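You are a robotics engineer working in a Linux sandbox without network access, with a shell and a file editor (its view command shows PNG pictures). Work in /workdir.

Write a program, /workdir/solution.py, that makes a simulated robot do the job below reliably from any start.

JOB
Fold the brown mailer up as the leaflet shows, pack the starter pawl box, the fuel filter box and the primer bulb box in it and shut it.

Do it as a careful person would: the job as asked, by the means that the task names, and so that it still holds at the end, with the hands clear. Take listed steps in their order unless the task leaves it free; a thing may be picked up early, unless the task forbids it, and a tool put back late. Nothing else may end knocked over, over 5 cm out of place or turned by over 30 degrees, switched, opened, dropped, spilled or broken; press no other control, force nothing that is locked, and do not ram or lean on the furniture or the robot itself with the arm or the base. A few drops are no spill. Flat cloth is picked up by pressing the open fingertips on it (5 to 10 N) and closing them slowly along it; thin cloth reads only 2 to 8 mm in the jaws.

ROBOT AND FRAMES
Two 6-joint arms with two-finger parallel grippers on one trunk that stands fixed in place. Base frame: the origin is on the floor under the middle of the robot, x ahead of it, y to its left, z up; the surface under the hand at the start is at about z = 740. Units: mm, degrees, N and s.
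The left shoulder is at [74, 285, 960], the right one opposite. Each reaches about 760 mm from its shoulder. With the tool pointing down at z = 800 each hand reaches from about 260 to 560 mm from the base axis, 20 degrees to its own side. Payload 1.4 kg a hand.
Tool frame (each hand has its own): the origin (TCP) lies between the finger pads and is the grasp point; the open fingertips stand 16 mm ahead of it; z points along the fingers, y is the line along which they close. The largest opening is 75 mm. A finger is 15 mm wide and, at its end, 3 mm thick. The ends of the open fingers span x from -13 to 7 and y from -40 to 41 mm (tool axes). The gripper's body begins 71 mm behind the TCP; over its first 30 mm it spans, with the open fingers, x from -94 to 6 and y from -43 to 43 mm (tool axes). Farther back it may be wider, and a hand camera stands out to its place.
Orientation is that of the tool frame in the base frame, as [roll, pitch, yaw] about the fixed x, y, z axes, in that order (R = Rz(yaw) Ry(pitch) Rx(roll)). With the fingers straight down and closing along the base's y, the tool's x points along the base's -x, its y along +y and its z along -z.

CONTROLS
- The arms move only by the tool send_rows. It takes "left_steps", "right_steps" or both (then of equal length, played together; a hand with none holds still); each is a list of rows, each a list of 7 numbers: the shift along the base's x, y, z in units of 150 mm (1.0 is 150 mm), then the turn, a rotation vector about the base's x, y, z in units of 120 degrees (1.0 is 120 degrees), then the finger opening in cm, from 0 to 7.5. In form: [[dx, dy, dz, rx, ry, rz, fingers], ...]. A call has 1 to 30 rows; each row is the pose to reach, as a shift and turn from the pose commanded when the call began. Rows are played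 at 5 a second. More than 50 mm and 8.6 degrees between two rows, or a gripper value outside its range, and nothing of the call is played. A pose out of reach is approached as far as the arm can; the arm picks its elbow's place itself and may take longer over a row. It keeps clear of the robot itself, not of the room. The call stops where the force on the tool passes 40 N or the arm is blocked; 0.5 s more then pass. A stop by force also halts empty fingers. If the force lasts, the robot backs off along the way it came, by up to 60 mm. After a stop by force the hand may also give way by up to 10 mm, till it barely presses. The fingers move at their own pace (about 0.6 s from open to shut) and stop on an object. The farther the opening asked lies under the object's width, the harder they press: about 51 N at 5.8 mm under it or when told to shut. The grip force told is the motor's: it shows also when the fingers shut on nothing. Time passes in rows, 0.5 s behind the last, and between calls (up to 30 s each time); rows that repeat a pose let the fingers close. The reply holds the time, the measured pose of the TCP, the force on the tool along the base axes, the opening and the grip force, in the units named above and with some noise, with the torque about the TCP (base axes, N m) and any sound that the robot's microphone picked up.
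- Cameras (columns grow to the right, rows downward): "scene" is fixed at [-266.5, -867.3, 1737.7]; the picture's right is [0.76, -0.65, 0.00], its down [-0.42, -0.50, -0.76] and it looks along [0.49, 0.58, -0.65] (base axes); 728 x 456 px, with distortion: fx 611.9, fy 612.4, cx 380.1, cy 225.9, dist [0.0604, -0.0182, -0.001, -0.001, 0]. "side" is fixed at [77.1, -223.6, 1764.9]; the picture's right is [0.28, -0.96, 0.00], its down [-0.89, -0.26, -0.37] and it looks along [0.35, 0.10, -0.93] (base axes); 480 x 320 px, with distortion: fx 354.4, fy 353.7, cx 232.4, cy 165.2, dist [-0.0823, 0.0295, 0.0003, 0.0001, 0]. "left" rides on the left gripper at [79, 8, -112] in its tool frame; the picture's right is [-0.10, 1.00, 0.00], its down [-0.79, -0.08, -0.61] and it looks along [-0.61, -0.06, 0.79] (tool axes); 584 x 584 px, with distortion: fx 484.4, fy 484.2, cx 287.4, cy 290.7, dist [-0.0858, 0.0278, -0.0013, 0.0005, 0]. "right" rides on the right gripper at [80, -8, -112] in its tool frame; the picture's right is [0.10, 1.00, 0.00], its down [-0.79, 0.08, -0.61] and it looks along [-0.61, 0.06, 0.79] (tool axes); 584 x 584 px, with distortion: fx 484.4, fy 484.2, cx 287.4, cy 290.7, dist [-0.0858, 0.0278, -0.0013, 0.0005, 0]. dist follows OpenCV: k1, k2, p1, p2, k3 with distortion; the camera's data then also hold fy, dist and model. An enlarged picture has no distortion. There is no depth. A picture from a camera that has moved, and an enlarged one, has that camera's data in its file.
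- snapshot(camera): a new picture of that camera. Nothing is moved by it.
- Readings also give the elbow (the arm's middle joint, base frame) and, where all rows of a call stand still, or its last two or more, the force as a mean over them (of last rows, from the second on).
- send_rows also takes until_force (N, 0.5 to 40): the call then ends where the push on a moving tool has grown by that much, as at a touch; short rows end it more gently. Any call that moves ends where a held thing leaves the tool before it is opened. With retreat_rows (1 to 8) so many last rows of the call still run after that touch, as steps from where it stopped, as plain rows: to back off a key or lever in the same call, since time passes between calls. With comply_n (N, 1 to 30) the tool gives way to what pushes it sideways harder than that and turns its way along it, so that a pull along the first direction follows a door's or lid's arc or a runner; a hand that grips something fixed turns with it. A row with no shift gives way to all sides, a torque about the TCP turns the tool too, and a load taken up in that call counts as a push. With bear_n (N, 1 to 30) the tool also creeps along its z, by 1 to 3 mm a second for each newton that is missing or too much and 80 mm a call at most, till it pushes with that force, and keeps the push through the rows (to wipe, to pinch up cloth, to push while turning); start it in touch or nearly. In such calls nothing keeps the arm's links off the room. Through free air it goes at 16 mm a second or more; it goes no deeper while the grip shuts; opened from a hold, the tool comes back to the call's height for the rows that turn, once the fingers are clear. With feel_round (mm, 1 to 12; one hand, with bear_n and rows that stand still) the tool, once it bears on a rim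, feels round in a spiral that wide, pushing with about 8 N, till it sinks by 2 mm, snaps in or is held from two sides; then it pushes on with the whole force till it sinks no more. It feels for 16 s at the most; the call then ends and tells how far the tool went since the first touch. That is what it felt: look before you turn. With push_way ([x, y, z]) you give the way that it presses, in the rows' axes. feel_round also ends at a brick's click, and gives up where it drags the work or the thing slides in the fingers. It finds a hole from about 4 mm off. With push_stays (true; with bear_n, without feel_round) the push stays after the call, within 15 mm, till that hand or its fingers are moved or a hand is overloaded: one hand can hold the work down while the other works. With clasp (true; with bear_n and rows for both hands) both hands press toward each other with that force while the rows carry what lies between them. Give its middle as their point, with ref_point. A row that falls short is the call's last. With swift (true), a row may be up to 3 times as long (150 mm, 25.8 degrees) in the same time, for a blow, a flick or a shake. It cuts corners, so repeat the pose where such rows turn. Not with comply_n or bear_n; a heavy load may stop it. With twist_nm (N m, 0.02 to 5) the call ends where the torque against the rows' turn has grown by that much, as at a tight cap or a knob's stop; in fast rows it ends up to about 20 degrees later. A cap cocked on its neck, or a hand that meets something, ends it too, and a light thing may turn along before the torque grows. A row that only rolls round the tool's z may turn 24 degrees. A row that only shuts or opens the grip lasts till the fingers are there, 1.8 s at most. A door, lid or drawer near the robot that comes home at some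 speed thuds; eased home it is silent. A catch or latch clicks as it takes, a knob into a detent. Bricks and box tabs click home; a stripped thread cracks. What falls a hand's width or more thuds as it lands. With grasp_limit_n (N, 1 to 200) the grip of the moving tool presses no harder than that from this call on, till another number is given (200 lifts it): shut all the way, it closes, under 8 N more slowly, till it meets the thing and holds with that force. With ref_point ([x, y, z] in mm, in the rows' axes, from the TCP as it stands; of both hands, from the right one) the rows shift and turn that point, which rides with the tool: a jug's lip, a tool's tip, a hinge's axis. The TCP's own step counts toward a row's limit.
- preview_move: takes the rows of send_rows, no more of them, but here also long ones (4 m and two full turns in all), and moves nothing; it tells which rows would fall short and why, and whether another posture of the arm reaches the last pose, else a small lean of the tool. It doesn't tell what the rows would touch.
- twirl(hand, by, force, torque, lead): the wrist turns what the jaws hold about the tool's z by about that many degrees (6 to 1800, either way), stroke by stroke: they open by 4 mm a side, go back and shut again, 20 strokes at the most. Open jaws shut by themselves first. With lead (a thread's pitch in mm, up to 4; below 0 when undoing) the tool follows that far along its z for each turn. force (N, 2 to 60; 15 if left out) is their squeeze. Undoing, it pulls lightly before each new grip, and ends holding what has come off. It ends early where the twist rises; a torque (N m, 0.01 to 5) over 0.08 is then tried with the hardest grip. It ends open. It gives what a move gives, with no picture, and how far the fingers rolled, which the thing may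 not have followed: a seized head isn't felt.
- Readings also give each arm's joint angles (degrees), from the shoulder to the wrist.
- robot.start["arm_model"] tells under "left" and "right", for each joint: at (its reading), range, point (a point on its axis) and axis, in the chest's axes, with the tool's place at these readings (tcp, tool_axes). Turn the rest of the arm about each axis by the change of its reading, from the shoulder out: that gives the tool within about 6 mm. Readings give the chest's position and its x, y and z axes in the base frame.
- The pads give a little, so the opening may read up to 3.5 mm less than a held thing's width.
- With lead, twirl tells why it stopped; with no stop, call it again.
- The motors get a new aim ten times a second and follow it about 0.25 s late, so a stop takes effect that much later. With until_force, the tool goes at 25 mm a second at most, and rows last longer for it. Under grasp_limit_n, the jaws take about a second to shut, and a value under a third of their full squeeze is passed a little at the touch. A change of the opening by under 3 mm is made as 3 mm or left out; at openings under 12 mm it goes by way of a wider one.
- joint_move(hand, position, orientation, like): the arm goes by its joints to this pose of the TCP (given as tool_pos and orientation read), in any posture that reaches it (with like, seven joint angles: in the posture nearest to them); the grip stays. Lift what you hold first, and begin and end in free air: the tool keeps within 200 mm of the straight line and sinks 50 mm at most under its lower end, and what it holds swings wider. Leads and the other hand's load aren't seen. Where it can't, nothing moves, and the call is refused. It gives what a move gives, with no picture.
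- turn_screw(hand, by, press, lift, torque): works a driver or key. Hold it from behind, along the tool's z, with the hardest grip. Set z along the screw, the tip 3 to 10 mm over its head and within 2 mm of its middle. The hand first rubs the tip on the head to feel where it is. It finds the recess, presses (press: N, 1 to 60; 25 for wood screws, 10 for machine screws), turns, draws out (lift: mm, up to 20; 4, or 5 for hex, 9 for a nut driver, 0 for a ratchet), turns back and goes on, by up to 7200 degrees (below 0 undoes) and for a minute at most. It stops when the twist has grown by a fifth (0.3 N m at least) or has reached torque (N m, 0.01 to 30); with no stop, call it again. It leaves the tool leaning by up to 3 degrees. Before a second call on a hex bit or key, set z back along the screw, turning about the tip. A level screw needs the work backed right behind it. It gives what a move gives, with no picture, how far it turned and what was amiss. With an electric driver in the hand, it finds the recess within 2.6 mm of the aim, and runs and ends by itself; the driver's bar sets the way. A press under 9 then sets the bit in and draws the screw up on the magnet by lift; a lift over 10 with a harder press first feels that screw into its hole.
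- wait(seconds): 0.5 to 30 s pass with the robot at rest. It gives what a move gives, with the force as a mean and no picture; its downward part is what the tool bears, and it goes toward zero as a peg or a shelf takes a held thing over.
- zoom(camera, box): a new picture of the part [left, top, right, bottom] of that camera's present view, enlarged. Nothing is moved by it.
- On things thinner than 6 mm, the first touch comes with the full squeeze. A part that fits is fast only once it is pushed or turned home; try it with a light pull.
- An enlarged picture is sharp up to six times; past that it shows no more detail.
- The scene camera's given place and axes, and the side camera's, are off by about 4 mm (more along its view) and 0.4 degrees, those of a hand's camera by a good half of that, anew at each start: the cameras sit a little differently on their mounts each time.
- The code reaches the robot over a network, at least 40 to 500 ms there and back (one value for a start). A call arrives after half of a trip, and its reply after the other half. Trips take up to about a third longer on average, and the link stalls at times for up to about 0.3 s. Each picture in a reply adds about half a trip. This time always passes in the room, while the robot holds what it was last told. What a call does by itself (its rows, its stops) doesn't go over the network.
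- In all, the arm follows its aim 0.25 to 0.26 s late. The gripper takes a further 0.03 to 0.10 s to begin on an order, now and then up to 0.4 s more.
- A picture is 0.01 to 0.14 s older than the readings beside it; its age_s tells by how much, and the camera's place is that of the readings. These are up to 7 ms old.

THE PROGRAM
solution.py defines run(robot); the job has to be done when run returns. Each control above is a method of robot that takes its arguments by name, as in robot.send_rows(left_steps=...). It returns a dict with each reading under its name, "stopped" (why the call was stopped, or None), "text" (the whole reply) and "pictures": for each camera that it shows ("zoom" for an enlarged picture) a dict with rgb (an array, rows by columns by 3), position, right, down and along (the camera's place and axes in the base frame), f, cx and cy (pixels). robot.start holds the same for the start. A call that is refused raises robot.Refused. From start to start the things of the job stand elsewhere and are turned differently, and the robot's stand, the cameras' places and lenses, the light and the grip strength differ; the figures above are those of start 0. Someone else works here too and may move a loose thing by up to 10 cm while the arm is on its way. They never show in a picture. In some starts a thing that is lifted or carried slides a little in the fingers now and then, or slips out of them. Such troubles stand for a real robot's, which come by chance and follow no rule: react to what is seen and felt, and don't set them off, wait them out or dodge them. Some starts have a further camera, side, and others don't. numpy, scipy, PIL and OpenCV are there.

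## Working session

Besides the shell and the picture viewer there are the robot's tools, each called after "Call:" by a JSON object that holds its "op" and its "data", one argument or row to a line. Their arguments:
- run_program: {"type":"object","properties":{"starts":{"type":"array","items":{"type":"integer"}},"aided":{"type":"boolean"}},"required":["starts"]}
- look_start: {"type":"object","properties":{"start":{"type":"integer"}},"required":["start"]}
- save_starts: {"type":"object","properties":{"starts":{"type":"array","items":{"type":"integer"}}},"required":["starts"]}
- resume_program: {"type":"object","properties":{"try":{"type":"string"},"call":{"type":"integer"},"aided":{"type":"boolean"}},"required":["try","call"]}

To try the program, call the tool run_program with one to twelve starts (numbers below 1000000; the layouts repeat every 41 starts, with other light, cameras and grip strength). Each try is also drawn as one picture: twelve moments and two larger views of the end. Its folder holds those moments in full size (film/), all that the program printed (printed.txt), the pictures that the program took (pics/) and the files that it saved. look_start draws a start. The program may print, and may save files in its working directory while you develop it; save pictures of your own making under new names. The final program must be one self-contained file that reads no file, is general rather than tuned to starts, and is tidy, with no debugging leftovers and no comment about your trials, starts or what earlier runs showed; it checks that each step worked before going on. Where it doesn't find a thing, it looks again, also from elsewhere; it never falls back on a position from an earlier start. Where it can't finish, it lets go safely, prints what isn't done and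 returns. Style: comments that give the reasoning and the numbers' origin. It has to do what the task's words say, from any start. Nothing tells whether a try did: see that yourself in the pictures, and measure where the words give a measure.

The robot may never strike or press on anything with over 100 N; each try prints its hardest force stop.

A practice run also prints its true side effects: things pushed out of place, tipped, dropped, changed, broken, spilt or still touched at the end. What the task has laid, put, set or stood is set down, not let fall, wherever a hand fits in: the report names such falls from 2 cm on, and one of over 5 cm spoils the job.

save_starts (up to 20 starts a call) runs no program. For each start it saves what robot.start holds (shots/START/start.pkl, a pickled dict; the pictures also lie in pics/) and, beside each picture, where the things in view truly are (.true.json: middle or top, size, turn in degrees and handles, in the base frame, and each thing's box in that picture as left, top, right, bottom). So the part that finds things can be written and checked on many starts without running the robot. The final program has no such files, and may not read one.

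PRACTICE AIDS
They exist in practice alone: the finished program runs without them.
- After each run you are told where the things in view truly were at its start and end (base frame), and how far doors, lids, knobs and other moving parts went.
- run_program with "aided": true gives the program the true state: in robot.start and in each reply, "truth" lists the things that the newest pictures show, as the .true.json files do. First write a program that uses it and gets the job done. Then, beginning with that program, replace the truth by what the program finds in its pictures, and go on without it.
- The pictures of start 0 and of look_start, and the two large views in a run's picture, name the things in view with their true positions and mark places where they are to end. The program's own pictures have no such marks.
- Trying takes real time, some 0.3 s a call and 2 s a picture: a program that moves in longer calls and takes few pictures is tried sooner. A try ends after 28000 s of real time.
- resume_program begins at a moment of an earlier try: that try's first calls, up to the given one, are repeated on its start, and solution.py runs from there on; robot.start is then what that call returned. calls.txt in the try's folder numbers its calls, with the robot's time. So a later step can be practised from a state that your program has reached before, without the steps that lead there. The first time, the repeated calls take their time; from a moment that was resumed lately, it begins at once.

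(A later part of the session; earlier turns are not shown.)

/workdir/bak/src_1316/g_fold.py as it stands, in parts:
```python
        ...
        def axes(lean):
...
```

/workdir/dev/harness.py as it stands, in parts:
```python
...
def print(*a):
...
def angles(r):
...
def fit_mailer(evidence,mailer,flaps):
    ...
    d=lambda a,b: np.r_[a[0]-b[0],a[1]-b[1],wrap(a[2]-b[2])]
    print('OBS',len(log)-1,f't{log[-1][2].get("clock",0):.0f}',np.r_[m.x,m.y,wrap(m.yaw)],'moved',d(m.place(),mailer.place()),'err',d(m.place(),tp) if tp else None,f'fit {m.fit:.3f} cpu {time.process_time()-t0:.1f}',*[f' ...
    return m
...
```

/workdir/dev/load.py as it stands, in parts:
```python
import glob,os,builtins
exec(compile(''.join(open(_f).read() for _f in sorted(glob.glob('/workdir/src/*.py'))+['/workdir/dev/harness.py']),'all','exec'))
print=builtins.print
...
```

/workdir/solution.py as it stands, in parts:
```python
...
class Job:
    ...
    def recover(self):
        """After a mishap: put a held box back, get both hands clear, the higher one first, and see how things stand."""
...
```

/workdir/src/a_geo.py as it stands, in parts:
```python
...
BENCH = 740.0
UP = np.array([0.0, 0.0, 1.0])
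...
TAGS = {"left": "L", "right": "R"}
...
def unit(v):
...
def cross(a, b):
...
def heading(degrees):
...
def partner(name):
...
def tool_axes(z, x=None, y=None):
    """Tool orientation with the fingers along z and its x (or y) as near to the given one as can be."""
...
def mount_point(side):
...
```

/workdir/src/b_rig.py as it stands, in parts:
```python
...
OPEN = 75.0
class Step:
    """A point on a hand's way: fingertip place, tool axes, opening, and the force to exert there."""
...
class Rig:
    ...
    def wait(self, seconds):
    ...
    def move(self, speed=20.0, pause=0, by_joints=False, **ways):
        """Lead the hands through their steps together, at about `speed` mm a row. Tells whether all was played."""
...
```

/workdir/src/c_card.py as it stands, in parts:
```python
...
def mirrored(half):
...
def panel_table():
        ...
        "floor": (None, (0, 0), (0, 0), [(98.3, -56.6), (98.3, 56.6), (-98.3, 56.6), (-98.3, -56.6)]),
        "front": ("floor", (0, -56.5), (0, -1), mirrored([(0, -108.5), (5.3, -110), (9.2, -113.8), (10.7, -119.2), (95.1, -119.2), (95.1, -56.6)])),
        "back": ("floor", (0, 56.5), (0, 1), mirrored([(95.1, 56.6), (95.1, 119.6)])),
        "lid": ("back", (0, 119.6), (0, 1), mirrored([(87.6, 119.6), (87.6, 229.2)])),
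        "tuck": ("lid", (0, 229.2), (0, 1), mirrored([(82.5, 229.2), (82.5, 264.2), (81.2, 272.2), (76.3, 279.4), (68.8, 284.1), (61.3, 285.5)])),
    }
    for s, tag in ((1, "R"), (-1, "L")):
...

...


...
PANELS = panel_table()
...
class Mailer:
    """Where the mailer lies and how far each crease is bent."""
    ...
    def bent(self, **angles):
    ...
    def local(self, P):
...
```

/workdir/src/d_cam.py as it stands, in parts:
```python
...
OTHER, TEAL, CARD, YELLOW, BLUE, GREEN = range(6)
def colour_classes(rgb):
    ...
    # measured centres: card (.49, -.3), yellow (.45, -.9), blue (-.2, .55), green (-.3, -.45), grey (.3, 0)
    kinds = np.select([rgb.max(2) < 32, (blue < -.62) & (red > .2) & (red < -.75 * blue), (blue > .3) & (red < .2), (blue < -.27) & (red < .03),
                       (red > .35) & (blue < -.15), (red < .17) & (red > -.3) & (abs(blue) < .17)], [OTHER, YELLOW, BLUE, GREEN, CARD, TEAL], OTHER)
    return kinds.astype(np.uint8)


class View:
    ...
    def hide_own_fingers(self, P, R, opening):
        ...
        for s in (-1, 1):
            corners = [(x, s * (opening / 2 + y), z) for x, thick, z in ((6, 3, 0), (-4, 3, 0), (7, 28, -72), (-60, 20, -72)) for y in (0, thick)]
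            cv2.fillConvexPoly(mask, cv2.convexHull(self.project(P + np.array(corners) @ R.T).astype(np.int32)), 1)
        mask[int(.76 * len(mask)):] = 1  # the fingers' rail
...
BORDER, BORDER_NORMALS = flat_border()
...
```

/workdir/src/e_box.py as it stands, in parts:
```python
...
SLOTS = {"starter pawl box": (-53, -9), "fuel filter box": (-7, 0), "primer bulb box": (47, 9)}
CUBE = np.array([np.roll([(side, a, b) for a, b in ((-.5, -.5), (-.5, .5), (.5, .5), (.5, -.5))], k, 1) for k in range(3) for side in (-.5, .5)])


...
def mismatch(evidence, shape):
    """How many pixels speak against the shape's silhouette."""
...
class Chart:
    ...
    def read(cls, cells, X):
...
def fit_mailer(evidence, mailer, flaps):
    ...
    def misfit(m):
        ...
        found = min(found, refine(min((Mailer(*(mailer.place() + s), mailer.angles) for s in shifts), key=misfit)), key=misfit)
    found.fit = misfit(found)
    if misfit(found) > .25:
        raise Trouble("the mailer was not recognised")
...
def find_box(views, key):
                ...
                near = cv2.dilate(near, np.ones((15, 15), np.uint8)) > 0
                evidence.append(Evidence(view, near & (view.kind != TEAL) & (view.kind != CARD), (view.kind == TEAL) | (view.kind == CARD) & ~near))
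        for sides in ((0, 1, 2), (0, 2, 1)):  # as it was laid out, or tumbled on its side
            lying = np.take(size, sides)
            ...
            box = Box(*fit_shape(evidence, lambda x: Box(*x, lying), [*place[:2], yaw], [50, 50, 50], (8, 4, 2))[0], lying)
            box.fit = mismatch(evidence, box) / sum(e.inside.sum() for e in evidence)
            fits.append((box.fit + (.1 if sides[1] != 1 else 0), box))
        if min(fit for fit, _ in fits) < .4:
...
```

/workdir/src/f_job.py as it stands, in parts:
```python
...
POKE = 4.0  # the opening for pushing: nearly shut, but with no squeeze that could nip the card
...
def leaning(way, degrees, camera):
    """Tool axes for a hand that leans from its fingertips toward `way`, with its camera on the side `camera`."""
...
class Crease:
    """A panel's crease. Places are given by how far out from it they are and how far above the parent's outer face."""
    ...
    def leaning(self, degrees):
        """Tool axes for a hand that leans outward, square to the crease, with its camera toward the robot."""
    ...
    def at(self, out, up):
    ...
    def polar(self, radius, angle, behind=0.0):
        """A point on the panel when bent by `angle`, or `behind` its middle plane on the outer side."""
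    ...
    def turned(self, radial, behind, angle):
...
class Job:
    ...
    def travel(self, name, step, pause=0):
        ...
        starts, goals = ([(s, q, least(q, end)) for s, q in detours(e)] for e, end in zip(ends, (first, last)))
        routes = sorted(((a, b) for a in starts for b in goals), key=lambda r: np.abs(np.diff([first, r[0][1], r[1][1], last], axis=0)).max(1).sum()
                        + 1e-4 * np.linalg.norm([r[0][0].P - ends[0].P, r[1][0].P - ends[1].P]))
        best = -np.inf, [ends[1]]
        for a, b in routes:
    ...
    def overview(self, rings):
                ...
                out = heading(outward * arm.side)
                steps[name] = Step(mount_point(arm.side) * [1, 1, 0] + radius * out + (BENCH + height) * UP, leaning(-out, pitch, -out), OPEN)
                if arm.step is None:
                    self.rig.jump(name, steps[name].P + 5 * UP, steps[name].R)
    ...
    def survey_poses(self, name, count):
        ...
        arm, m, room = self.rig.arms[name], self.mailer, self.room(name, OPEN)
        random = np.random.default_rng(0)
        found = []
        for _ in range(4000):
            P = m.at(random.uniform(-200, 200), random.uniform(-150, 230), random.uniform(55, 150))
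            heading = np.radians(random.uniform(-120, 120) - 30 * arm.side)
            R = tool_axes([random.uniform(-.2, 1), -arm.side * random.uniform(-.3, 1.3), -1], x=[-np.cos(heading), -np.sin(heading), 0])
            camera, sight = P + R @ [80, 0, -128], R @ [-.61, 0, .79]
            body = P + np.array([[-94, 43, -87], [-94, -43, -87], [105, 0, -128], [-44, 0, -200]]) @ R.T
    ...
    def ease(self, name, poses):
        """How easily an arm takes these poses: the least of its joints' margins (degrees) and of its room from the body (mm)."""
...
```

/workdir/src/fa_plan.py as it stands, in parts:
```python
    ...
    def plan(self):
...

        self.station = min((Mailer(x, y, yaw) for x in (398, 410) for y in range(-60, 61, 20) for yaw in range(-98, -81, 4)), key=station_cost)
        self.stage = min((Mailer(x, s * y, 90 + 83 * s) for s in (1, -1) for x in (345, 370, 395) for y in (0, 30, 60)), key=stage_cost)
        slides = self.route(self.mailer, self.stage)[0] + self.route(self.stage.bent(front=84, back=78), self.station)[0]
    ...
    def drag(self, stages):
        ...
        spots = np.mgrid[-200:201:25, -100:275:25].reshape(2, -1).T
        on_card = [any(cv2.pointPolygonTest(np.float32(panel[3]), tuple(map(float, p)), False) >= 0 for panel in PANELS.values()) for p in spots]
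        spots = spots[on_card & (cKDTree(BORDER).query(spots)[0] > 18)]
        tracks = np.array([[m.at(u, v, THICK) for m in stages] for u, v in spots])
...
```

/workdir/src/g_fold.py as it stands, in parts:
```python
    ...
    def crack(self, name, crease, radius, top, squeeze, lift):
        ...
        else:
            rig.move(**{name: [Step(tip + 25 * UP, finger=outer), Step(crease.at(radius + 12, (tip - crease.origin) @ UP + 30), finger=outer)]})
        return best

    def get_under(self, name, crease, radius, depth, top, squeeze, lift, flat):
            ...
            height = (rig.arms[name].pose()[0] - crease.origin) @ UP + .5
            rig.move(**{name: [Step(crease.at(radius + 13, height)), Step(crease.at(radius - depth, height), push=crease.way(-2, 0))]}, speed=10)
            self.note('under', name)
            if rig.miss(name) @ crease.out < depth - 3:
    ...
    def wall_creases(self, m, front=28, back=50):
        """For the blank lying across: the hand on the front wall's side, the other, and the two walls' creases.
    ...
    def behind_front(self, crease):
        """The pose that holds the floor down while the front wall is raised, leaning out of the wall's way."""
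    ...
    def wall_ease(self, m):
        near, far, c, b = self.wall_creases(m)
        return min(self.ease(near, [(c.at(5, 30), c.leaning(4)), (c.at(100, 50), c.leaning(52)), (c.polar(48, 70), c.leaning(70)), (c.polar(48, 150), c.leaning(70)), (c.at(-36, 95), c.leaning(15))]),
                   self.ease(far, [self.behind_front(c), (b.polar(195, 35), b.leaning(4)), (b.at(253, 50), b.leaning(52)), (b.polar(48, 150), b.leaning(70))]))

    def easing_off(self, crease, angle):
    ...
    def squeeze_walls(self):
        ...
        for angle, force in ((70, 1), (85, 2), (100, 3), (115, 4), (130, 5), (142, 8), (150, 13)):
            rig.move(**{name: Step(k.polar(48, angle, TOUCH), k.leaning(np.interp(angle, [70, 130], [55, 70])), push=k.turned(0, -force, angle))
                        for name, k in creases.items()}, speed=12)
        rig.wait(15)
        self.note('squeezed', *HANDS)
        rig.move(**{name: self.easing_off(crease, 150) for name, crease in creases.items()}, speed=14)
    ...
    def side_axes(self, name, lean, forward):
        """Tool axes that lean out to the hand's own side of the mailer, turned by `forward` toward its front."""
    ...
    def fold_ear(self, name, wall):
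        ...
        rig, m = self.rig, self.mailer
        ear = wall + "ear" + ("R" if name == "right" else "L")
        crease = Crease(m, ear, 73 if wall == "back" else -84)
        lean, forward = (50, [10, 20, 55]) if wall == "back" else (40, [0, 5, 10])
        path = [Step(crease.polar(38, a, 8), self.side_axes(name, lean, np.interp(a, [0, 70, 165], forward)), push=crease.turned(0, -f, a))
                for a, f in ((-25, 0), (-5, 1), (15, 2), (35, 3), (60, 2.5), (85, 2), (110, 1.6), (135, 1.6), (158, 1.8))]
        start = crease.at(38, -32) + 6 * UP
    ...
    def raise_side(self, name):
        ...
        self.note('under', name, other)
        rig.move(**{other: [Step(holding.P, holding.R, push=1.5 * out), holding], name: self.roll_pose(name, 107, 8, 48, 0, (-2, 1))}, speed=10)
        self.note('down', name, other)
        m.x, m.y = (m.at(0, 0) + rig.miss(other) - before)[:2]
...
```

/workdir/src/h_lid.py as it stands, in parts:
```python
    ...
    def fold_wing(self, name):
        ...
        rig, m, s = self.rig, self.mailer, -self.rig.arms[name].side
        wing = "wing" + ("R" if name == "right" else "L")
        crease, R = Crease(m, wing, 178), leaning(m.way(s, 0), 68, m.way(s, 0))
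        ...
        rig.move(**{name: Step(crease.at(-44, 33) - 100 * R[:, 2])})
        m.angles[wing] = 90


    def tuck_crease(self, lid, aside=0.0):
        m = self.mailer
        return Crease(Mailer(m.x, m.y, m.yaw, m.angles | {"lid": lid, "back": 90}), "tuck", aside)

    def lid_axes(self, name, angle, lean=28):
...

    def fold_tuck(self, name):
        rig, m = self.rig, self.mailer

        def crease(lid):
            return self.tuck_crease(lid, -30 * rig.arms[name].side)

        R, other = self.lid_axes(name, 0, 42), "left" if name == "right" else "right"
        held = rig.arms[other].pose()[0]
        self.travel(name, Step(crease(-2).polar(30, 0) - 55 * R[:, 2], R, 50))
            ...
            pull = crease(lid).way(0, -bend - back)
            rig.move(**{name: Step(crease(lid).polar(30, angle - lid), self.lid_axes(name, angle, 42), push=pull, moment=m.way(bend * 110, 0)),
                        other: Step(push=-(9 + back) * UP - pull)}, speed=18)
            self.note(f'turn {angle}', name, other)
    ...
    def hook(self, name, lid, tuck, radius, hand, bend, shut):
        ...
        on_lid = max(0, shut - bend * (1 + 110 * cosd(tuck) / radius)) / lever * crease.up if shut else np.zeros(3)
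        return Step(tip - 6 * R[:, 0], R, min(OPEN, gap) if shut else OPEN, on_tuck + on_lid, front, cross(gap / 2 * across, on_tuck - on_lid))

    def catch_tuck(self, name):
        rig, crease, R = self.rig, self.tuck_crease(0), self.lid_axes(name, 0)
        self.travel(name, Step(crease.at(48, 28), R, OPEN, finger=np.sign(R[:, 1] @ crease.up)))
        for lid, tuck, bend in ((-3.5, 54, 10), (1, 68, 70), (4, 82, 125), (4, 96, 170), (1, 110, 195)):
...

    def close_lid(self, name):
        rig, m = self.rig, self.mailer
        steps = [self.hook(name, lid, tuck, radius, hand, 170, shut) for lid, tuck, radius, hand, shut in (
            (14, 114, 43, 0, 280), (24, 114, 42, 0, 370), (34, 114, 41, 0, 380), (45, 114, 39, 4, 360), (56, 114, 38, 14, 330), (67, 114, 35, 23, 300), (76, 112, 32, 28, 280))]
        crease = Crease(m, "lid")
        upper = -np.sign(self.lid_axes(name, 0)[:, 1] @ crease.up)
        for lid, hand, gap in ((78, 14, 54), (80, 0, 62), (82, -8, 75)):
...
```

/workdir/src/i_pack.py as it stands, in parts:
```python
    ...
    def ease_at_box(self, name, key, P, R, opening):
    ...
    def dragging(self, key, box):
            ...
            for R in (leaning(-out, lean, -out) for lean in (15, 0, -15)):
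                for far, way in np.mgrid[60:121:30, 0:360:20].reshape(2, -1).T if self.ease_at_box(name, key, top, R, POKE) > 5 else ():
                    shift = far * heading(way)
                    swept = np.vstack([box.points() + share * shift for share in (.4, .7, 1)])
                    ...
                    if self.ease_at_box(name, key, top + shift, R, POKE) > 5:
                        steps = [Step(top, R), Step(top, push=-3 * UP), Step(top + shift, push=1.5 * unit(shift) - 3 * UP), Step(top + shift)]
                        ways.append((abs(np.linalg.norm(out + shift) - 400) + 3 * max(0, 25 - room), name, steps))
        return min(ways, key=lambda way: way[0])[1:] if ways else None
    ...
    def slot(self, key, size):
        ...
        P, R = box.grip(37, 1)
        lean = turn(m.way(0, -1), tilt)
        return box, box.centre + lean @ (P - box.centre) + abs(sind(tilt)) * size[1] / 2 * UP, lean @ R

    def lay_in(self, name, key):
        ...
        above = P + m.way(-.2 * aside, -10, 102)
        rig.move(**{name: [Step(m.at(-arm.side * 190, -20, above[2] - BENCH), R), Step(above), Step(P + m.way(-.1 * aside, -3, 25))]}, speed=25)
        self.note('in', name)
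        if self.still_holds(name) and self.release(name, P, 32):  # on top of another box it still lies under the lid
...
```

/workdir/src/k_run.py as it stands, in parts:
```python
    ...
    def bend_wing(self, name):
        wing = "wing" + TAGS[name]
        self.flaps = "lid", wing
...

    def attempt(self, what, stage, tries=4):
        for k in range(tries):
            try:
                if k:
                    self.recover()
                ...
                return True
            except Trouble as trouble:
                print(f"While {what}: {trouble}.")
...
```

```bash
cd /workdir; cp -r src bak/src_1745
python3 - <<'E'
import re
def sub(f,a,b,n=1):
    s=open(f).read(); assert s.count(a)>=1,(f,a); open(f,'w').write(s.replace(a,b) if n==0 else s.replace(a,b,n))
sub('src/e_box.py',"    found.fit = misfit(found)\n","")
sub('src/e_box.py',"""            box.fit = mismatch(evidence, box) / sum(e.inside.sum() for e in evidence)
            fits.append((box.fit + (.1 if sides[1] != 1 else 0), box))""","""            misfit = mismatch(evidence, box) / sum(e.inside.sum() for e in evidence)
            fits.append((misfit + (.1 if sides[1] != 1 else 0), box))""")
sub('dev/harness.py',"f'fit {m.fit:.3f} cpu","f'fit {mismatch(evidence,m)/max(1,sum(e.inside.sum() for e in evidence)):.3f} cpu")
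sub('src/h_lid.py',"        m.angles[wing] = 90\n\n\n","        m.angles[wing] = 90\n\n")
E
cat > dev/final.py <<'E'
"""Build the clean solution: src/*.py without the logging statements."""
import ast,glob,sys,re
text=''.join(open(f).read() for f in sorted(glob.glob('/workdir/src/*.py')))
tree=ast.parse(text); drop=set()
for n in ast.walk(tree):
    if isinstance(n,ast.Expr) and isinstance(n.value,ast.Call) and isinstance(n.value.func,ast.Attribute) and n.value.func.attr in('note','log') and getattr(n.value.func.value,'id','')=='self':
        drop|=set(range(n.lineno,n.end_lineno+1))
text=''.join(l for i,l in enumerate(text.splitlines(True),1) if i not in drop)
tree=ast.parse(text)
assert 'self.note' not in text and 'self.log(' not in text
# names defined but never used
used={n.id for n in ast.walk(tree) if isinstance(n,ast.Name) and isinstance(n.ctx,ast.Load)}|{n.attr for n in ast.walk(tree) if isinstance(n,ast.Attribute) and isinstance(n.ctx,ast.Load)}
for n in ast.walk(tree):
    if isinstance(n,(ast.FunctionDef,ast.ClassDef)) and n.name not in used and n.name not in('run','__init__'): print('unused def',n.name)
    if isinstance(n,ast.Attribute) and isinstance(n.ctx,ast.Store) and n.attr not in used: print('unused attr',n.attr,n.lineno)
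    if isinstance(n,ast.FunctionDef):
        loads={m.id for m in ast.walk(n) if isinstance(m,ast.Name) and isinstance(m.ctx,ast.Load)}
        stores={m.id for m in ast.walk(n) if isinstance(m,ast.Name) and isinstance(m.ctx,ast.Store)}|{a.arg for a in n.args.args}
        for s in stores-loads-{'_','self','cls'}: print('unused local',n.name,s)
for n in tree.body:
    if isinstance(n,ast.Assign):
        for m in ast.walk(n):
            if isinstance(m,ast.Name) and isinstance(m.ctx,ast.Store) and m.id not in used: print('unused global',m.id)
import builtins,symtable
top=symtable.symtable(text,'s','exec'); G={s.get_name() for s in top.get_symbols() if s.is_assigned() or s.is_imported() or s.is_namespace()}|set(dir(builtins))
def walk(t):
    for s in t.get_symbols():
        if s.is_global() and s.is_referenced() and s.get_name() not in G: print('undefined',t.get_name(),s.get_name())
    for c in t.get_children(): walk(c)
walk(top)
out=sys.argv[1] if len(sys.argv)>1 else '/workdir/solution.py'
open(out,'w').write(text); print(out,len(text.splitlines()),'lines; longest',max(map(len,text.splitlines())), 'over 150:',sum(len(l)>150 for l in text.splitlines()))
E
python3 dev/final.py /tmp/final.py; grep -n "tool_axes(.*y=" /tmp/final.py; grep -n "\.side\b" /tmp/final.py | wc -l
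```

```text
undefined top self
/tmp/final.py 2203 lines; longest 199 over 150: 11
60:def tool_axes(z, x=None, y=None):
53
```

```bash
cd /workdir; awk 'length>140{print FILENAME":"FNR": "length}' src/*.py | tr '\n' ' '; echo; awk 'length>150{print FILENAME":"FNR": "$0}' src/*.py | grep -v "self.note\|self.log"; grep -n "tool_axes(" src/*.py dev/*.py | grep "y=" | cut -c1-120 | head
```

```text
src/c_card.py:19: 148 src/c_card.py:22: 146 src/d_cam.py:16: 144 src/d_cam.py:17: 148 src/d_cam.py:77: 146 src/e_box.py:9: 145 src/e_box.py:131: 164 src/e_box.py:190: 148 src/f_job.py:116: 148 src/f_job.py:148: 142 src/f_job.py:223: 155 src/f_job.py:225: 147 src/fa_plan.py:49: 143 src/fa_plan.py:66: 145 src/fa_plan.py:70: 154 src/fa_plan.py:85: 156 src/g_fold.py:31: 163 src/g_fold.py:43: 144 src/g_fold.py:57: 145 src/g_fold.py:94: 199 src/g_fold.py:95: 159 src/g_fold.py:119: 154 src/g_fold.py:134: 144 src/g_fold.py:232: 152 src/g_fold.py:268: 144 src/h_lid.py:65: 160 src/h_lid.py:67: 143 src/h_lid.py:84: 143 src/h_lid.py:98: 176 src/i_pack.py:101: 142 src/i_pack.py:235: 144 
src/e_box.py:131:             **{("outer" + tag, "top" + tag, "inner" + tag): [0, (20, 0, 0), (0, 25, 10), (45, 0, 0), (55, 25, 10), (50, 52, 57), (65, 70, 65), 90] for tag in "RL"}}
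src/f_job.py:223:             if sight[2] > -.7 or body[:, 0].min() < 200 or body[:, 2].min() < BENCH + 80 or np.linalg.norm((body - m.at(0, 0))[:, :2], axis=1).max() > 300:
src/fa_plan.py:70:         left, right = (np.array([[self.ease(name, [(P + 15 * BACKWARD, axes[name]), (P + 40 * UP, axes[name])]) > 10 for P in track] for track in tracks])
src/fa_plan.py:85:         rig.move(**{name: [Step(b, push=3.5 * unit(b - a + 1e-3) - 7 * UP) for a, b in zip(way, way[1:])] for name, way in ways.items()}, speed=12, pause=1)
src/g_fold.py:31:             rig.move(**{name: Step(crease.polar(radius, angle, 1), push=crease.turned(-squeeze, -lift * min(1, .17 + angle / 15), angle), finger=outer)}, speed=10)
src/g_fold.py:94:         return min(self.ease(near, [(c.at(5, 30), c.leaning(4)), (c.at(100, 50), c.leaning(52)), (c.polar(48, 70), c.leaning(70)), (c.polar(48, 150), c.leaning(70)), (c.at(-36, 95), c.leaning(15))]),
src/g_fold.py:95:                    self.ease(far, [self.behind_front(c), (b.polar(195, 35), b.leaning(4)), (b.at(253, 50), b.leaning(52)), (b.polar(48, 150), b.leaning(70))]))
src/g_fold.py:119:         path = (203, 8), (203, 18), (203, 30), (200, 45), (195, 60), (180, 75), (140, 85), (100, 90), (70, 95), (48, 100), (48, 112), (48, 124), (48, 135)
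src/g_fold.py:232:         rig.move(**{name: [Step(crease.polar(40, 140, 8)), Step(crease.polar(40, 130, 8) + 55 * UP), Step(m.at(-rig.arms[name].side * 170, -20, 110))]})
src/h_lid.py:65:         for angle, lid, bend, back in ((15, 0, 2, 0), (30, 0, 2.5, 0), (50, -3, 2, .7), (70, -11, 1.8, 2), (83, -24, 1.7, 3), (65, -10, .3, 0), (53, -3, 0, 0)):
src/h_lid.py:98:             (14, 114, 43, 0, 280), (24, 114, 42, 0, 370), (34, 114, 41, 0, 380), (45, 114, 39, 4, 360), (56, 114, 38, 14, 330), (67, 114, 35, 23, 300), (76, 112, 32, 28, 280))]
src/a_geo.py:60:def tool_axes(z, x=None, y=None):
```

```bash
cd /workdir; python3 dev/final.py /tmp/before.py >/dev/null
cat > /tmp/ed.py <<'E'
def sub(f,a,b):
    f='/workdir/src/'+f; s=open(f).read(); assert s.count(a)==1,(f,s.count(a),a); open(f,'w').write(s.replace(a,b))
E
python3 - <<'E'
exec(open('/tmp/ed.py').read())
sub('a_geo.py','import re\n','''"""Fold the brown mailer as its leaflet shows, pack the three parts boxes in it and shut it.

The leaflet's steps: front and back walls up, the four ears in, each side wall up and rolled over its ears until its tabs
click, the parts in, the lid's wings and tuck bent, the lid shut.

The arms are soft and their readings are degrees off, so the program first calibrates them on the flat blank, whose outline
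is a known pattern. From then on it works in true coordinates, and makes forces by aiming the springy joints beyond where
the fingers are to be. Every step begins and ends with a look through the hand cameras, to which a model of the creased
card is fitted. A step that did not work is begun again from what is then seen.

Units are mm, degrees, N and s. Places on the card follow from its measured outline. Forces and moments on creases are those
at which this card bends, and each crease is bent past its goal by as much as it springs back.
"""
import re
''')
sub('a_geo.py','''def tool_axes(z, x=None, y=None):
    """Tool orientation with the fingers along z and its x (or y) as near to the given one as can be."""
    z = unit(z)
    if x is None:
        x = cross(y, z)
''','''def tool_axes(z, x):
    """Tool orientation with the fingers along z and its x as near to the given one as can be."""
    z = unit(z)
''')
sub('c_card.py','''(0, -1), mirrored([(0, -108.5), (5.3, -110), (9.2, -113.8), (10.7, -119.2), (95.1''','''(0, -1),
                  mirrored([(0, -108.5), (5.3, -110), (9.2, -113.8), (10.7, -119.2), (95.1''')
sub('c_card.py','''(0, 1), mirrored([(82.5, 229.2)''','''(0, 1),
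                 mirrored([(82.5, 229.2)''')
sub('d_cam.py','''    kinds = np.select([rgb.max(2) < 32, (blue < -.62) & (red > .2) & (red < -.75 * blue), (blue > .3) & (red < .2), (blue < -.27) & (red < .03),
                       (red > .35) & (blue < -.15), (red < .17) & (red > -.3) & (abs(blue) < .17)], [OTHER, YELLOW, BLUE, GREEN, CARD, TEAL], OTHER)
    return kinds.astype(np.uint8)
''','''    tests = {OTHER: rgb.max(2) < 32,
             YELLOW: (blue < -.62) & (red > .2) & (red < -.75 * blue),
             BLUE: (blue > .3) & (red < .2),
             GREEN: (blue < -.27) & (red < .03),
             CARD: (red > .35) & (blue < -.15),
             TEAL: (red < .17) & (red > -.3) & (abs(blue) < .17)}
    return np.select(list(tests.values()), list(tests), OTHER).astype(np.uint8)
''')
sub('d_cam.py','''z) for x, thick, z in ((6, 3, 0)''','''z)
                       for x, thick, z in ((6, 3, 0)''')
sub('e_box.py',''', 1) for k in range(3) for side in (-.5, .5)])''',''', 1)
                 for k in range(3) for side in (-.5, .5)])''')
sub('e_box.py','''"inner" + tag): [0, (20, 0, 0)''','''"inner" + tag):
               [0, (20, 0, 0)''')
sub('e_box.py','''(view.kind != CARD), (view.kind == TEAL) |''','''(view.kind != CARD),
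                                         (view.kind == TEAL) |''')
sub('f_job.py','''        routes = sorted(((a, b) for a in starts for b in goals), key=lambda r: np.abs(np.diff([first, r[0][1], r[1][1], last], axis=0)).max(1).sum()
''','''        routes = sorted(((a, b) for a in starts for b in goals),
                        key=lambda r: np.abs(np.diff([first, r[0][1], r[1][1], last], axis=0)).max(1).sum()
''')
sub('f_job.py','''                steps[name] = Step(mount_point(arm.side) * [1, 1, 0] + radius * out + (BENCH + height) * UP, leaning(-out, pitch, -out), OPEN)
''','''                P = mount_point(arm.side) * [1, 1, 0] + radius * out + (BENCH + height) * UP
                steps[name] = Step(P, leaning(-out, pitch, -out), OPEN)
''')
sub('f_job.py','''            heading = np.radians(random.uniform(-120, 120) - 30 * arm.side)
            R = tool_axes([random.uniform(-.2, 1), -arm.side * random.uniform(-.3, 1.3), -1], x=[-np.cos(heading), -np.sin(heading), 0])
''','''            facing = heading(random.uniform(-120, 120) - 30 * arm.side)
            R = tool_axes([random.uniform(-.2, 1), -arm.side * random.uniform(-.3, 1.3), -1], x=-facing)
''')
sub('f_job.py','''            if sight[2] > -.7 or body[:, 0].min() < 200 or body[:, 2].min() < BENCH + 80 or np.linalg.norm((body - m.at(0, 0))[:, :2], axis=1).max() > 300:
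                continue
            seen = ((np.c_[BORDER, np.zeros(len(BORDER))][::20] - m.local(camera)) @ m.axes.T) @ np.stack([R @ [-.79, 0, -.61], R[:, 1], sight], 1)
''','''            abroad = np.linalg.norm((body - m.at(0, 0))[:, :2], axis=1).max()
            if sight[2] > -.7 or body[:, 0].min() < 200 or body[:, 2].min() < BENCH + 80 or abroad > 300:
                continue
            seen = (border - camera) @ np.stack([R @ [-.79, 0, -.61], R[:, 1], sight], 1)
''')
sub('f_job.py','''        random = np.random.default_rng(0)
''','''        border = np.array([m.at(u, v) for u, v in BORDER[::20]])
        random = np.random.default_rng(0)
''')
sub('fa_plan.py','''        self.stage = min((Mailer(x, s * y, 90 + 83 * s) for s in (1, -1) for x in (345, 370, 395) for y in (0, 30, 60)), key=stage_cost)''','''        self.stage = min((Mailer(x, s * y, 90 + 83 * s) for s in (1, -1) for x in (345, 370, 395) for y in (0, 30, 60)), key=stage_cost)''')
sub('fa_plan.py','''        self.station = min((Mailer(x, y, yaw) for x in (398, 410) for y in range(-60, 61, 20) for yaw in range(-98, -81, 4)), key=station_cost)''','''        stations = [Mailer(x, y, yaw) for x in (398, 410) for y in range(-60, 61, 20) for yaw in range(-98, -81, 4)]
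        self.station = min(stations, key=station_cost)''')
sub('fa_plan.py''',''' >= 0 for panel in PANELS.values()) for p in spots]''',''' >= 0 for panel in PANELS.values())
                   for p in spots]''')
sub('fa_plan.py','''> 10 for P in track] for track in tracks])
                       & (Chart''','''> 10
                                  for P in track] for track in tracks])
                       & (Chart''')
sub('fa_plan.py',''' for a, b in zip(way, way[1:])] for name, way in ways.items()}, speed=12''',''' for a, b in zip(way, way[1:])]
                    for name, way in ways.items()}, speed=12''')
sub('g_fold.py','''            rig.move(**{name: Step(crease.polar(radius, angle, 1), push=crease.turned(-squeeze, -lift * min(1, .17 + angle / 15), angle), finger=outer)}, speed=10)
''','''            push = crease.turned(-squeeze, -lift * min(1, .17 + angle / 15), angle)
            rig.move(**{name: Step(crease.polar(radius, angle, 1), push=push, finger=outer)}, speed=10)
''')
sub('g_fold.py','''            rig.move(**{name: [Step(tip + 25 * UP, finger=outer), Step(crease.at(radius + 12, (tip''','''            rig.move(**{name: [Step(tip + 25 * UP, finger=outer),
                               Step(crease.at(radius + 12, (tip''')
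sub('g_fold.py','''[Step(crease.at(radius + 13, height)), Step(crease''','''[Step(crease.at(radius + 13, height)),
                               Step(crease''')
sub('g_fold.py','''        near, far, c, b = self.wall_creases(m)
        return min(self.ease(near, [(c.at(5, 30), c.leaning(4)), (c.at(100, 50), c.leaning(52)), (c.polar(48, 70), c.leaning(70)), (c.polar(48, 150), c.leaning(70)), (c.at(-36, 95), c.leaning(15))]),
                   self.ease(far, [self.behind_front(c), (b.polar(195, 35), b.leaning(4)), (b.at(253, 50), b.leaning(52)), (b.polar(48, 150), b.leaning(70))]))
''','''        """How easily the hands take the outermost poses of raising the two walls, with the blank lying at m."""
        near, far, c, b = self.wall_creases(m)
        return min(self.ease(near, [(c.at(5, 30), c.leaning(4)), (c.at(100, 50), c.leaning(52)), (c.polar(48, 70), c.leaning(70)),
                                    (c.polar(48, 150), c.leaning(70)), (c.at(-36, 95), c.leaning(15))]),
                   self.ease(far, [self.behind_front(c), (b.polar(195, 35), b.leaning(4)), (b.at(253, 50), b.leaning(52)),
                                   (b.polar(48, 150), b.leaning(70))]))
''')
sub('g_fold.py','''        path = (203, 8), (203, 18), (203, 30), (200, 45), (195, 60), (180, 75), (140, 85), (100, 90), (70, 95), (48, 100), (48, 112), (48, 124), (48, 135)
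''','''        path = [(203, 8), (203, 18), (203, 30), (200, 45), (195, 60), (180, 75), (140, 85), (100, 90), (70, 95),
                (48, 100), (48, 112), (48, 124), (48, 135)]
''')
sub('g_fold.py','''[55, 70])), push=k.turned(0, -force, angle))
                        for name, k in creases.items()}, speed=12)
        rig.wait(15)
''','''[55, 70])),
                                   push=k.turned(0, -force, angle)) for name, k in creases.items()}, speed=12)
        rig.wait(15)  # a crease that is held bent springs back less
''')
sub('g_fold.py','''self.side_axes(name, lean, np.interp(a, [0, 70, 165], forward)), push=''','''self.side_axes(name, lean, np.interp(a, [0, 70, 165], forward)),
                     push=''')
sub('g_fold.py','''+ 55 * UP), Step(m.at(-rig.arms[name].side * 170, -20, 110))]})''','''+ 55 * UP),
                           Step(m.at(-rig.arms[name].side * 170, -20, 110))]})''')
sub('g_fold.py','''        rig.move(**{other: [Step(holding.P, holding.R, push=1.5 * out), holding], name:''','''        rig.move(**{other: [Step(holding.P, holding.R, push=1.5 * out), holding],
                    name:''')
sub('h_lid.py','''        for angle, lid, bend, back in ((15, 0, 2, 0), (30, 0, 2.5, 0), (50, -3, 2, .7), (70, -11, 1.8, 2), (83, -24, 1.7, 3), (65, -10, .3, 0), (53, -3, 0, 0)):
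''','''        for angle, lid, bend, back in ((15, 0, 2, 0), (30, 0, 2.5, 0), (50, -3, 2, .7), (70, -11, 1.8, 2), (83, -24, 1.7, 3),
                                       (65, -10, .3, 0), (53, -3, 0, 0)):
''')
sub('h_lid.py','''self.lid_axes(name, angle, 42), push=pull''','''self.lid_axes(name, angle, 42),
                                   push=pull''')
sub('h_lid.py','''        return Step(tip - 6 * R[:, 0], R, min(OPEN, gap) if shut else OPEN, on_tuck + on_lid, front, cross(gap / 2 * across, on_tuck - on_lid))
''','''        moment = cross(gap / 2 * across, on_tuck - on_lid)
        return Step(tip - 6 * R[:, 0], R, min(OPEN, gap) if shut else OPEN, on_tuck + on_lid, front, moment)
''')
sub('h_lid.py','''(45, 114, 39, 4, 360), (56''','''(45, 114, 39, 4, 360),
            (56''')
sub('h_lid.py','''        R, other = self.lid_axes(name, 0, 42), "left" if name == "right" else "right"
''','''        R, other = self.lid_axes(name, 0, 42), partner(name)
''')
sub('h_lid.py','''wing = "wing" + ("R" if name == "right" else "L")''','''wing = "wing" + TAGS[name]''')
sub('g_fold.py','''ear = wall + "ear" + ("R" if name == "right" else "L")''','''ear = wall + "ear" + TAGS[name]''')
sub('i_pack.py','''                for far, way in np.mgrid[60:121:30, 0:360:20].reshape(2, -1).T if self.ease_at_box(name, key, top, R, POKE) > 5 else ():
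''','''                if self.ease_at_box(name, key, top, R, POKE) <= 5:
                    continue
                for far, way in np.mgrid[60:121:30, 0:360:20].reshape(2, -1).T:
''')
sub('i_pack.py','''Step(top, push=-3 * UP), Step(top + shift, push''','''Step(top, push=-3 * UP),
                                 Step(top + shift, push''')
sub('i_pack.py','''Step(above), Step(P + m.way(-.1''','''Step(above),
                           Step(P + m.way(-.1''')
# docstrings for the lid's steps
sub('h_lid.py','''    def tuck_crease(self, lid, aside=0.0):
        m = self.mailer
        return Crease(Mailer(m.x, m.y, m.yaw, m.angles | {"lid": lid, "back": 90}), "tuck", aside)
''','''    def tuck_crease(self, lid, aside=0.0):
        return Crease(self.mailer.bent(lid=lid, back=90), "tuck", aside)
''')
sub('h_lid.py','''    def fold_tuck(self, name):
''','''    def fold_tuck(self, name):
        """Break the tuck's crease by turning a pinch on it, while drawing the lid back so that the lid's own crease is spared.

        Each step lists the hand's turn, the lid's angle, and the newtons on the 110 mm lid that balance the bend and draw it back.
        """
''')
sub('h_lid.py','''    def catch_tuck(self, name):
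''','''    def catch_tuck(self, name):
        """Push the tuck past a right angle with one finger, and hold it there with the other finger behind the lid."""
''')
sub('h_lid.py','''    def close_lid(self, name):
''','''    def close_lid(self, name):
        """Swing the lid down with the tuck held at 114 degrees, which takes its edge inside the front wall.

        At 76 degrees the wall keeps the tuck in, so the lower finger slips out while the upper one stays on the lid.
        """
''')
sub('k_run.py','''    def attempt(self, what, stage, tries=4):
        for k in range(tries):
''','''    def attempt(self, what, stage, tries=4):
        """Do a stage; after a mishap, get clear and begin it again. A refused call or a failed fit is a mishap like any other."""
        for k in range(tries):
''')
sub('k_run.py','''except Trouble as trouble:''','''except Exception as trouble:''')
E
python3 dev/final.py /tmp/final.py; awk 'length>140{print FNR": "length}' /tmp/final.py
```

```text
undefined top self
/tmp/final.py 2259 lines; longest 140 over 150: 0
```

```bash
cd /workdir; cat >> dev/harness.py <<'E'
def _attempt(self, what, stage, tries=4):
    for k in range(tries):
        try:
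            if k: self.recover()
            stage(); return True
        except Trouble as trouble: print(f"While {what}: {trouble}.")
        except Exception:
            import traceback; print(f"While {what}: BUG",traceback.format_exc()[-900:])
    return False
Job.attempt=_attempt
E
python3 dev/final.py; python3 -c "
import solution as s; print(s.run)"; rm -rf __pycache__; cp solution.py bak/solution_v1.py
```

```text
undefined top self
/workdir/solution.py 2259 lines; longest 140 over 150: 0
<function run at 0x7f994c5e8fe0>
```

Call:
{"op": "run_program", "data": {
  "starts": [20,21,22,23,24,25,26,27,28,29]
}}

```text
start 20: the program ran to its end; ended at 1210 s after 577 calls; force stops 0; side effects: none; picture: runs/092_start20/film.png
truly, at the start (base frame, mm): brown mailer middle [447.0, -167.0, 741.0], turned 172.0 degrees; starter pawl box middle [395.0, 119.0, 751.0], turned 118.0 degrees; brown mailer inside top [446.0, -171.0, 743.0], turned 172.0 degrees; fuel filter box middle [551.0, 95.0, 752.0], turned 163.0 degrees; primer bulb box middle [370.0, -514.0, 750.0], turned -154.0 degrees; brown mailer right front ear middle [340.0, -65.0, 741.0], turned to -0.0 degrees (shut 90.0, open 0.0); brown mailer right lid wing middle [313.0, -325.0, 741.0], turned to 0.0 degrees (shut 90.0, open 0.0); brown mailer right back ear middle [316.0, -237.0, 741.0], turned to 0.0 degrees (shut 90.0, open 0.0); brown mailer right inner wall middle [249.0, -140.0, 741.0], turned to -0.0 degrees (shut 90.0, open 0.0); brown mailer right wall top middle [283.0, -144.0, 741.0], turned to -0.0 degrees (shut 90.0, open 0.0); brown mailer right outer wall middle [318.0, -149.0, 741.0], turned to -0.0 degrees (shut 90.0, open 0.0); brown mailer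 lid middle [422.0, -340.0, 741.0], turned to -0.0 degrees (shut 90.0, open 0.0); brown mailer back wall middle [434.0, -255.0, 741.0], turned to -0.0 degrees (shut 90.0, open 0.0); brown mailer tuck flap middle [411.0, -422.0, 741.0], turned to -0.0 degrees (shut 90.0, open 0.0); brown mailer front wall middle [459.0, -80.0, 741.0], turned to 0.0 degrees (shut 90.0, open 0.0); brown mailer left lid wing middle [532.0, -356.0, 741.0], turned to 0.0 degrees (shut 90.0, open 0.0)
truly, at the end (base frame, mm): brown mailer middle [365.0, -4.0, 741.0], turned -92.0 degrees; starter pawl box middle [373.0, 52.0, 754.0], turned 177.0 degrees; fuel filter box middle [373.0, 6.0, 755.0], turned 177.0 degrees; primer bulb box middle [373.0, -56.0, 753.0], turned 177.0 degrees; brown mailer right wall top middle [362.0, -99.0, 804.0], turned to 92.8 degrees (shut 90.0, open 0.0); brown mailer left wall top middle [367.0, 91.0, 805.0], turned to 87.9 degrees (shut 90.0, open 0.0); brown mailer right lid wing middle [362.0, -92.0, 781.0], turned to 89.0 degrees (shut 90.0, open 0.0); brown mailer left lid wing middle [367.0, 83.0, 781.0], turned to 90.8 degrees (shut 90.0, open 0.0); brown mailer right outer wall middle [362.0, -103.0, 773.0], turned to 89.6 degrees (shut 90.0, open 0.0); brown mailer left outer wall middle [367.0, 94.0, 773.0], turned to 89.6 degrees (shut 90.0, open 0.0); brown mailer left front ear middle [336.0, 92.0, 772.0], turned to 89.5 degrees (shut 90.0, open 0.0); brown mailer left inner wall middle [367.0, 87.0, 774.0], turned to 91.4 degrees (shut 90.0, open 0.0); brown mailer right inner wall middle [362.0, -95.0, 773.0], turned to 86.5 degrees (shut 90.0, open 0.0); brown mailer right front ear middle [330.0, -98.0, 772.0], turned to 89.5 degrees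 (shut 90.0, open 0.0); brown mailer right back ear middle [393.0, -100.0, 771.0], turned to 89.5 degrees (shut 90.0, open 0.0); brown mailer left back ear middle [398.0, 90.0, 771.0], turned to 89.5 degrees (shut 90.0, open 0.0)
truly, parts that move: brown mailer right front ear turns from 90 (shut) to 0 (open) degrees: -0 at the start, -28.6 to 171.9 on the way, 89.5 at the end; brown mailer right lid wing turns from 90 (shut) to 0 (open) degrees: 0 at the start, 0 to 166.2 on the way, 89 at the end; brown mailer right back ear turns from 90 (shut) to 0 (open) degrees: 0 at the start, -24.3 to 148.9 on the way, 89.5 at the end; brown mailer right inner wall turns from 90 (shut) to 0 (open) degrees: -0 at the start, -0 to 111.7 on the way, 86.5 at the end; brown mailer right wall top turns from 90 (shut) to 0 (open) degrees: -0 at the start, -0 to 98.1 on the way, 92.8 at the end; brown mailer right outer wall turns from 90 (shut) to 0 (open) degrees: -0 at the start, -0 to 90.4 on the way, 89.6 at the end; brown mailer lid turns from 90 (shut) to 0 (open) degrees: -0 at the start, -16.2 to 91.4 on the way, 89.5 at the end; brown mailer back wall turns from 90 (shut) to 0 (open) degrees: -0 at the start, -0 to 146.5 on the way, 90.9 at the end
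While raising the front and back walls: the back flap stands at 1 degrees.
The mailer is folded, packed and shut.

start 21: the program ran to its end; ended at 1024 s after 543 calls; force stops 0; side effects: none; picture: runs/092_start21/film.png
truly, at the start (base frame, mm): brown mailer middle [489.0, -70.0, 741.0], turned -110.0 degrees; starter pawl box middle [400.0, 218.0, 751.0], turned -2.0 degrees; brown mailer inside top [493.0, -71.0, 743.0], turned -110.0 degrees; fuel filter box middle [452.0, 331.0, 752.0], turned -104.0 degrees; primer bulb box middle [494.0, -440.0, 750.0], turned 42.0 degrees; brown mailer right front ear middle [368.0, -154.0, 741.0], turned to -0.0 degrees (shut 90.0, open 0.0); brown mailer right wall top middle [434.0, -225.0, 741.0], turned to 0.0 degrees (shut 90.0, open 0.0); brown mailer right outer wall middle [446.0, -193.0, 741.0], turned to -0.0 degrees (shut 90.0, open 0.0); brown mailer right inner wall middle [423.0, -258.0, 741.0], turned to 0.0 degrees (shut 90.0, open 0.0); brown mailer left front ear middle [448.0, 72.0, 741.0], turned to -0.0 degrees (shut 90.0, open 0.0); brown mailer front wall middle [407.0, -41.0, 741.0], turned to 0.0 degrees (shut 90.0, open 0.0); brown mailer right back ear middle [531.0, -212.0, 741.0], turned to 0.0 degrees (shut 90.0, open 0.0); brown mailer left inner wall middle [556.0, 117.0, 741.0], turned to 0.0 degrees (shut 90.0, open 0.0); brown mailer left wall top middle [545.0, 85.0, 741.0], turned to 0.0 degrees (shut 90.0, open 0.0); brown mailer left outer wall middle [533.0, 52.0, 741.0], turned to -0.0 degrees (shut 90.0, open 0.0); brown mailer back wall middle [573.0, -100.0, 741.0], turned to -0.0 degrees (shut 90.0, open 0.0)
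truly, at the end (base frame, mm): brown mailer middle [391.0, -1.0, 741.0], turned -90.0 degrees; starter pawl box middle [399.0, 58.0, 754.0], turned -1.0 degrees; brown mailer inside top [395.0, -1.0, 743.0], turned -90.0 degrees; primer bulb box middle [400.0, -52.0, 753.0], turned 1.0 degrees; brown mailer left wall top middle [391.0, 94.0, 804.0], turned to 93.5 degrees (shut 90.0, open 0.0); brown mailer right wall top middle [390.0, -96.0, 804.0], turned to 93.5 degrees (shut 90.0, open 0.0); brown mailer left outer wall middle [391.0, 97.0, 773.0], turned to 89.6 degrees (shut 90.0, open 0.0); brown mailer left lid wing middle [392.0, 86.0, 779.0], turned to 89.2 degrees (shut 90.0, open 0.0); brown mailer left front ear middle [359.0, 94.0, 772.0], turned to 89.5 degrees (shut 90.0, open 0.0); brown mailer right lid wing middle [391.0, -88.0, 779.0], turned to 89.8 degrees (shut 90.0, open 0.0); brown mailer right outer wall middle [390.0, -100.0, 773.0], turned to 89.6 degrees (shut 90.0, open 0.0); brown mailer right front ear middle [358.0, -96.0, 772.0], turned to 89.5 degrees (shut 90.0, open 0.0); brown mailer left inner wall middle [391.0, 90.0, 773.0], turned to 85.9 degrees (shut 90.0, open 0.0); brown mailer right inner wall middle [390.0, -93.0, 773.0], turned to 85.8 degrees (shut 90.0, open 0.0); brown mailer left back ear middle [422.0, 94.0, 771.0], turned to 89.5 degrees (shut 90.0, open 0.0); brown mailer right back ear middle [421.0, -97.0, 771.0], turned to 89.5 degrees (shut 90.0, open 0.0)
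truly, parts that move: brown mailer right front ear turns from 90 (shut) to 0 (open) degrees: -0 at the start, -33.5 to 165.4 on the way, 89.5 at the end; brown mailer right wall top turns from 90 (shut) to 0 (open) degrees: 0 at the start, 0 to 95.9 on the way, 93.5 at the end; brown mailer right outer wall turns from 90 (shut) to 0 (open) degrees: -0 at the start, -0.1 to 90.4 on the way, 89.6 at the end; brown mailer right inner wall turns from 90 (shut) to 0 (open) degrees: 0 at the start, 0 to 110.3 on the way, 85.8 at the end; brown mailer left front ear turns from 90 (shut) to 0 (open) degrees: -0 at the start, -33.5 to 167.3 on the way, 89.5 at the end; brown mailer front wall turns from 90 (shut) to 0 (open) degrees: 0 at the start, 0 to 149.8 on the way, 89.3 at the end; brown mailer right back ear turns from 90 (shut) to 0 (open) degrees: 0 at the start, -21.3 to 151.6 on the way, 89.5 at the end; brown mailer left inner wall turns from 90 (shut) to 0 (open) degrees: 0 at the start, 0 to 111.5 on the way, 85.9 at the end
The mailer is folded, packed and shut.

start 22: the program ran to its end; ended at 1125 s after 603 calls; force stops 1, the hardest at 40 N; side effects: none; picture: runs/092_start22/film.png
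truly, at the start (base frame, mm): brown mailer middle [413.0, -93.0, 741.0], turned -156.0 degrees; starter pawl box middle [347.0, 91.0, 751.0], turned -45.0 degrees; brown mailer inside top [414.0, -97.0, 743.0], turned -156.0 degrees; fuel filter box middle [471.0, 148.0, 752.0], turned 35.0 degrees; primer bulb box middle [267.0, -400.0, 750.0], turned 157.0 degrees; brown mailer right wall top middle [262.0, -159.0, 741.0], turned to 0.0 degrees (shut 90.0, open 0.0); brown mailer right outer wall middle [293.0, -145.0, 741.0], turned to -0.0 degrees (shut 90.0, open 0.0); brown mailer front wall middle [377.0, -12.0, 741.0], turned to 0.0 degrees (shut 90.0, open 0.0); brown mailer right inner wall middle [230.0, -173.0, 741.0], turned to 0.0 degrees (shut 90.0, open 0.0); brown mailer right back ear middle [337.0, -220.0, 741.0], turned to 0.0 degrees (shut 90.0, open 0.0); brown mailer right front ear middle [268.0, -62.0, 741.0], turned to -0.0 degrees (shut 90.0, open 0.0); brown mailer left front ear middle [488.0, 35.0, 741.0], turned to -0.0 degrees (shut 90.0, open 0.0); brown mailer right lid wing middle [382.0, -297.0, 741.0], turned to 0.0 degrees (shut 90.0, open 0.0); brown mailer back wall middle [448.0, -174.0, 741.0], turned to -0.0 degrees (shut 90.0, open 0.0); brown mailer lid middle [483.0, -253.0, 741.0], turned to -0.0 degrees (shut 90.0, open 0.0); brown mailer left outer wall middle [532.0, -41.0, 741.0], turned to -0.0 degrees (shut 90.0, open 0.0)
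truly, at the end (base frame, mm): brown mailer middle [375.0, -3.0, 741.0], turned -89.0 degrees; starter pawl box middle [385.0, 57.0, 754.0], turned 0.0 degrees; brown mailer inside top [379.0, -3.0, 743.0], turned -89.0 degrees; fuel filter box middle [382.0, 10.0, 755.0], turned 1.0 degrees; primer bulb box middle [383.0, -56.0, 753.0], turned -180.0 degrees; brown mailer right wall top middle [376.0, -98.0, 804.0], turned to 92.7 degrees (shut 90.0, open 0.0); brown mailer left wall top middle [374.0, 92.0, 804.0], turned to 92.8 degrees (shut 90.0, open 0.0); brown mailer right lid wing middle [378.0, -90.0, 779.0], turned to 89.0 degrees (shut 90.0, open 0.0); brown mailer right outer wall middle [377.0, -102.0, 773.0], turned to 89.6 degrees (shut 90.0, open 0.0); brown mailer right inner wall middle [376.0, -94.0, 773.0], turned to 86.6 degrees (shut 90.0, open 0.0); brown mailer right back ear middle [407.0, -98.0, 771.0], turned to 89.5 degrees (shut 90.0, open 0.0); brown mailer left lid wing middle [376.0, 84.0, 779.0], turned to 89.4 degrees (shut 90.0, open 0.0); brown mailer left outer wall middle [374.0, 95.0, 773.0], turned to 89.6 degrees (shut 90.0, open 0.0); brown mailer left front ear middle [342.0, 92.0, 772.0], turned to 89.5 degrees (shut 90.0, open 0.0); brown mailer left inner wall middle [374.0, 88.0, 773.0], turned to 86.5 degrees (shut 90.0, open 0.0); brown mailer left back ear middle [405.0, 92.0, 771.0], turned to 89.5 degrees (shut 90.0, open 0.0)
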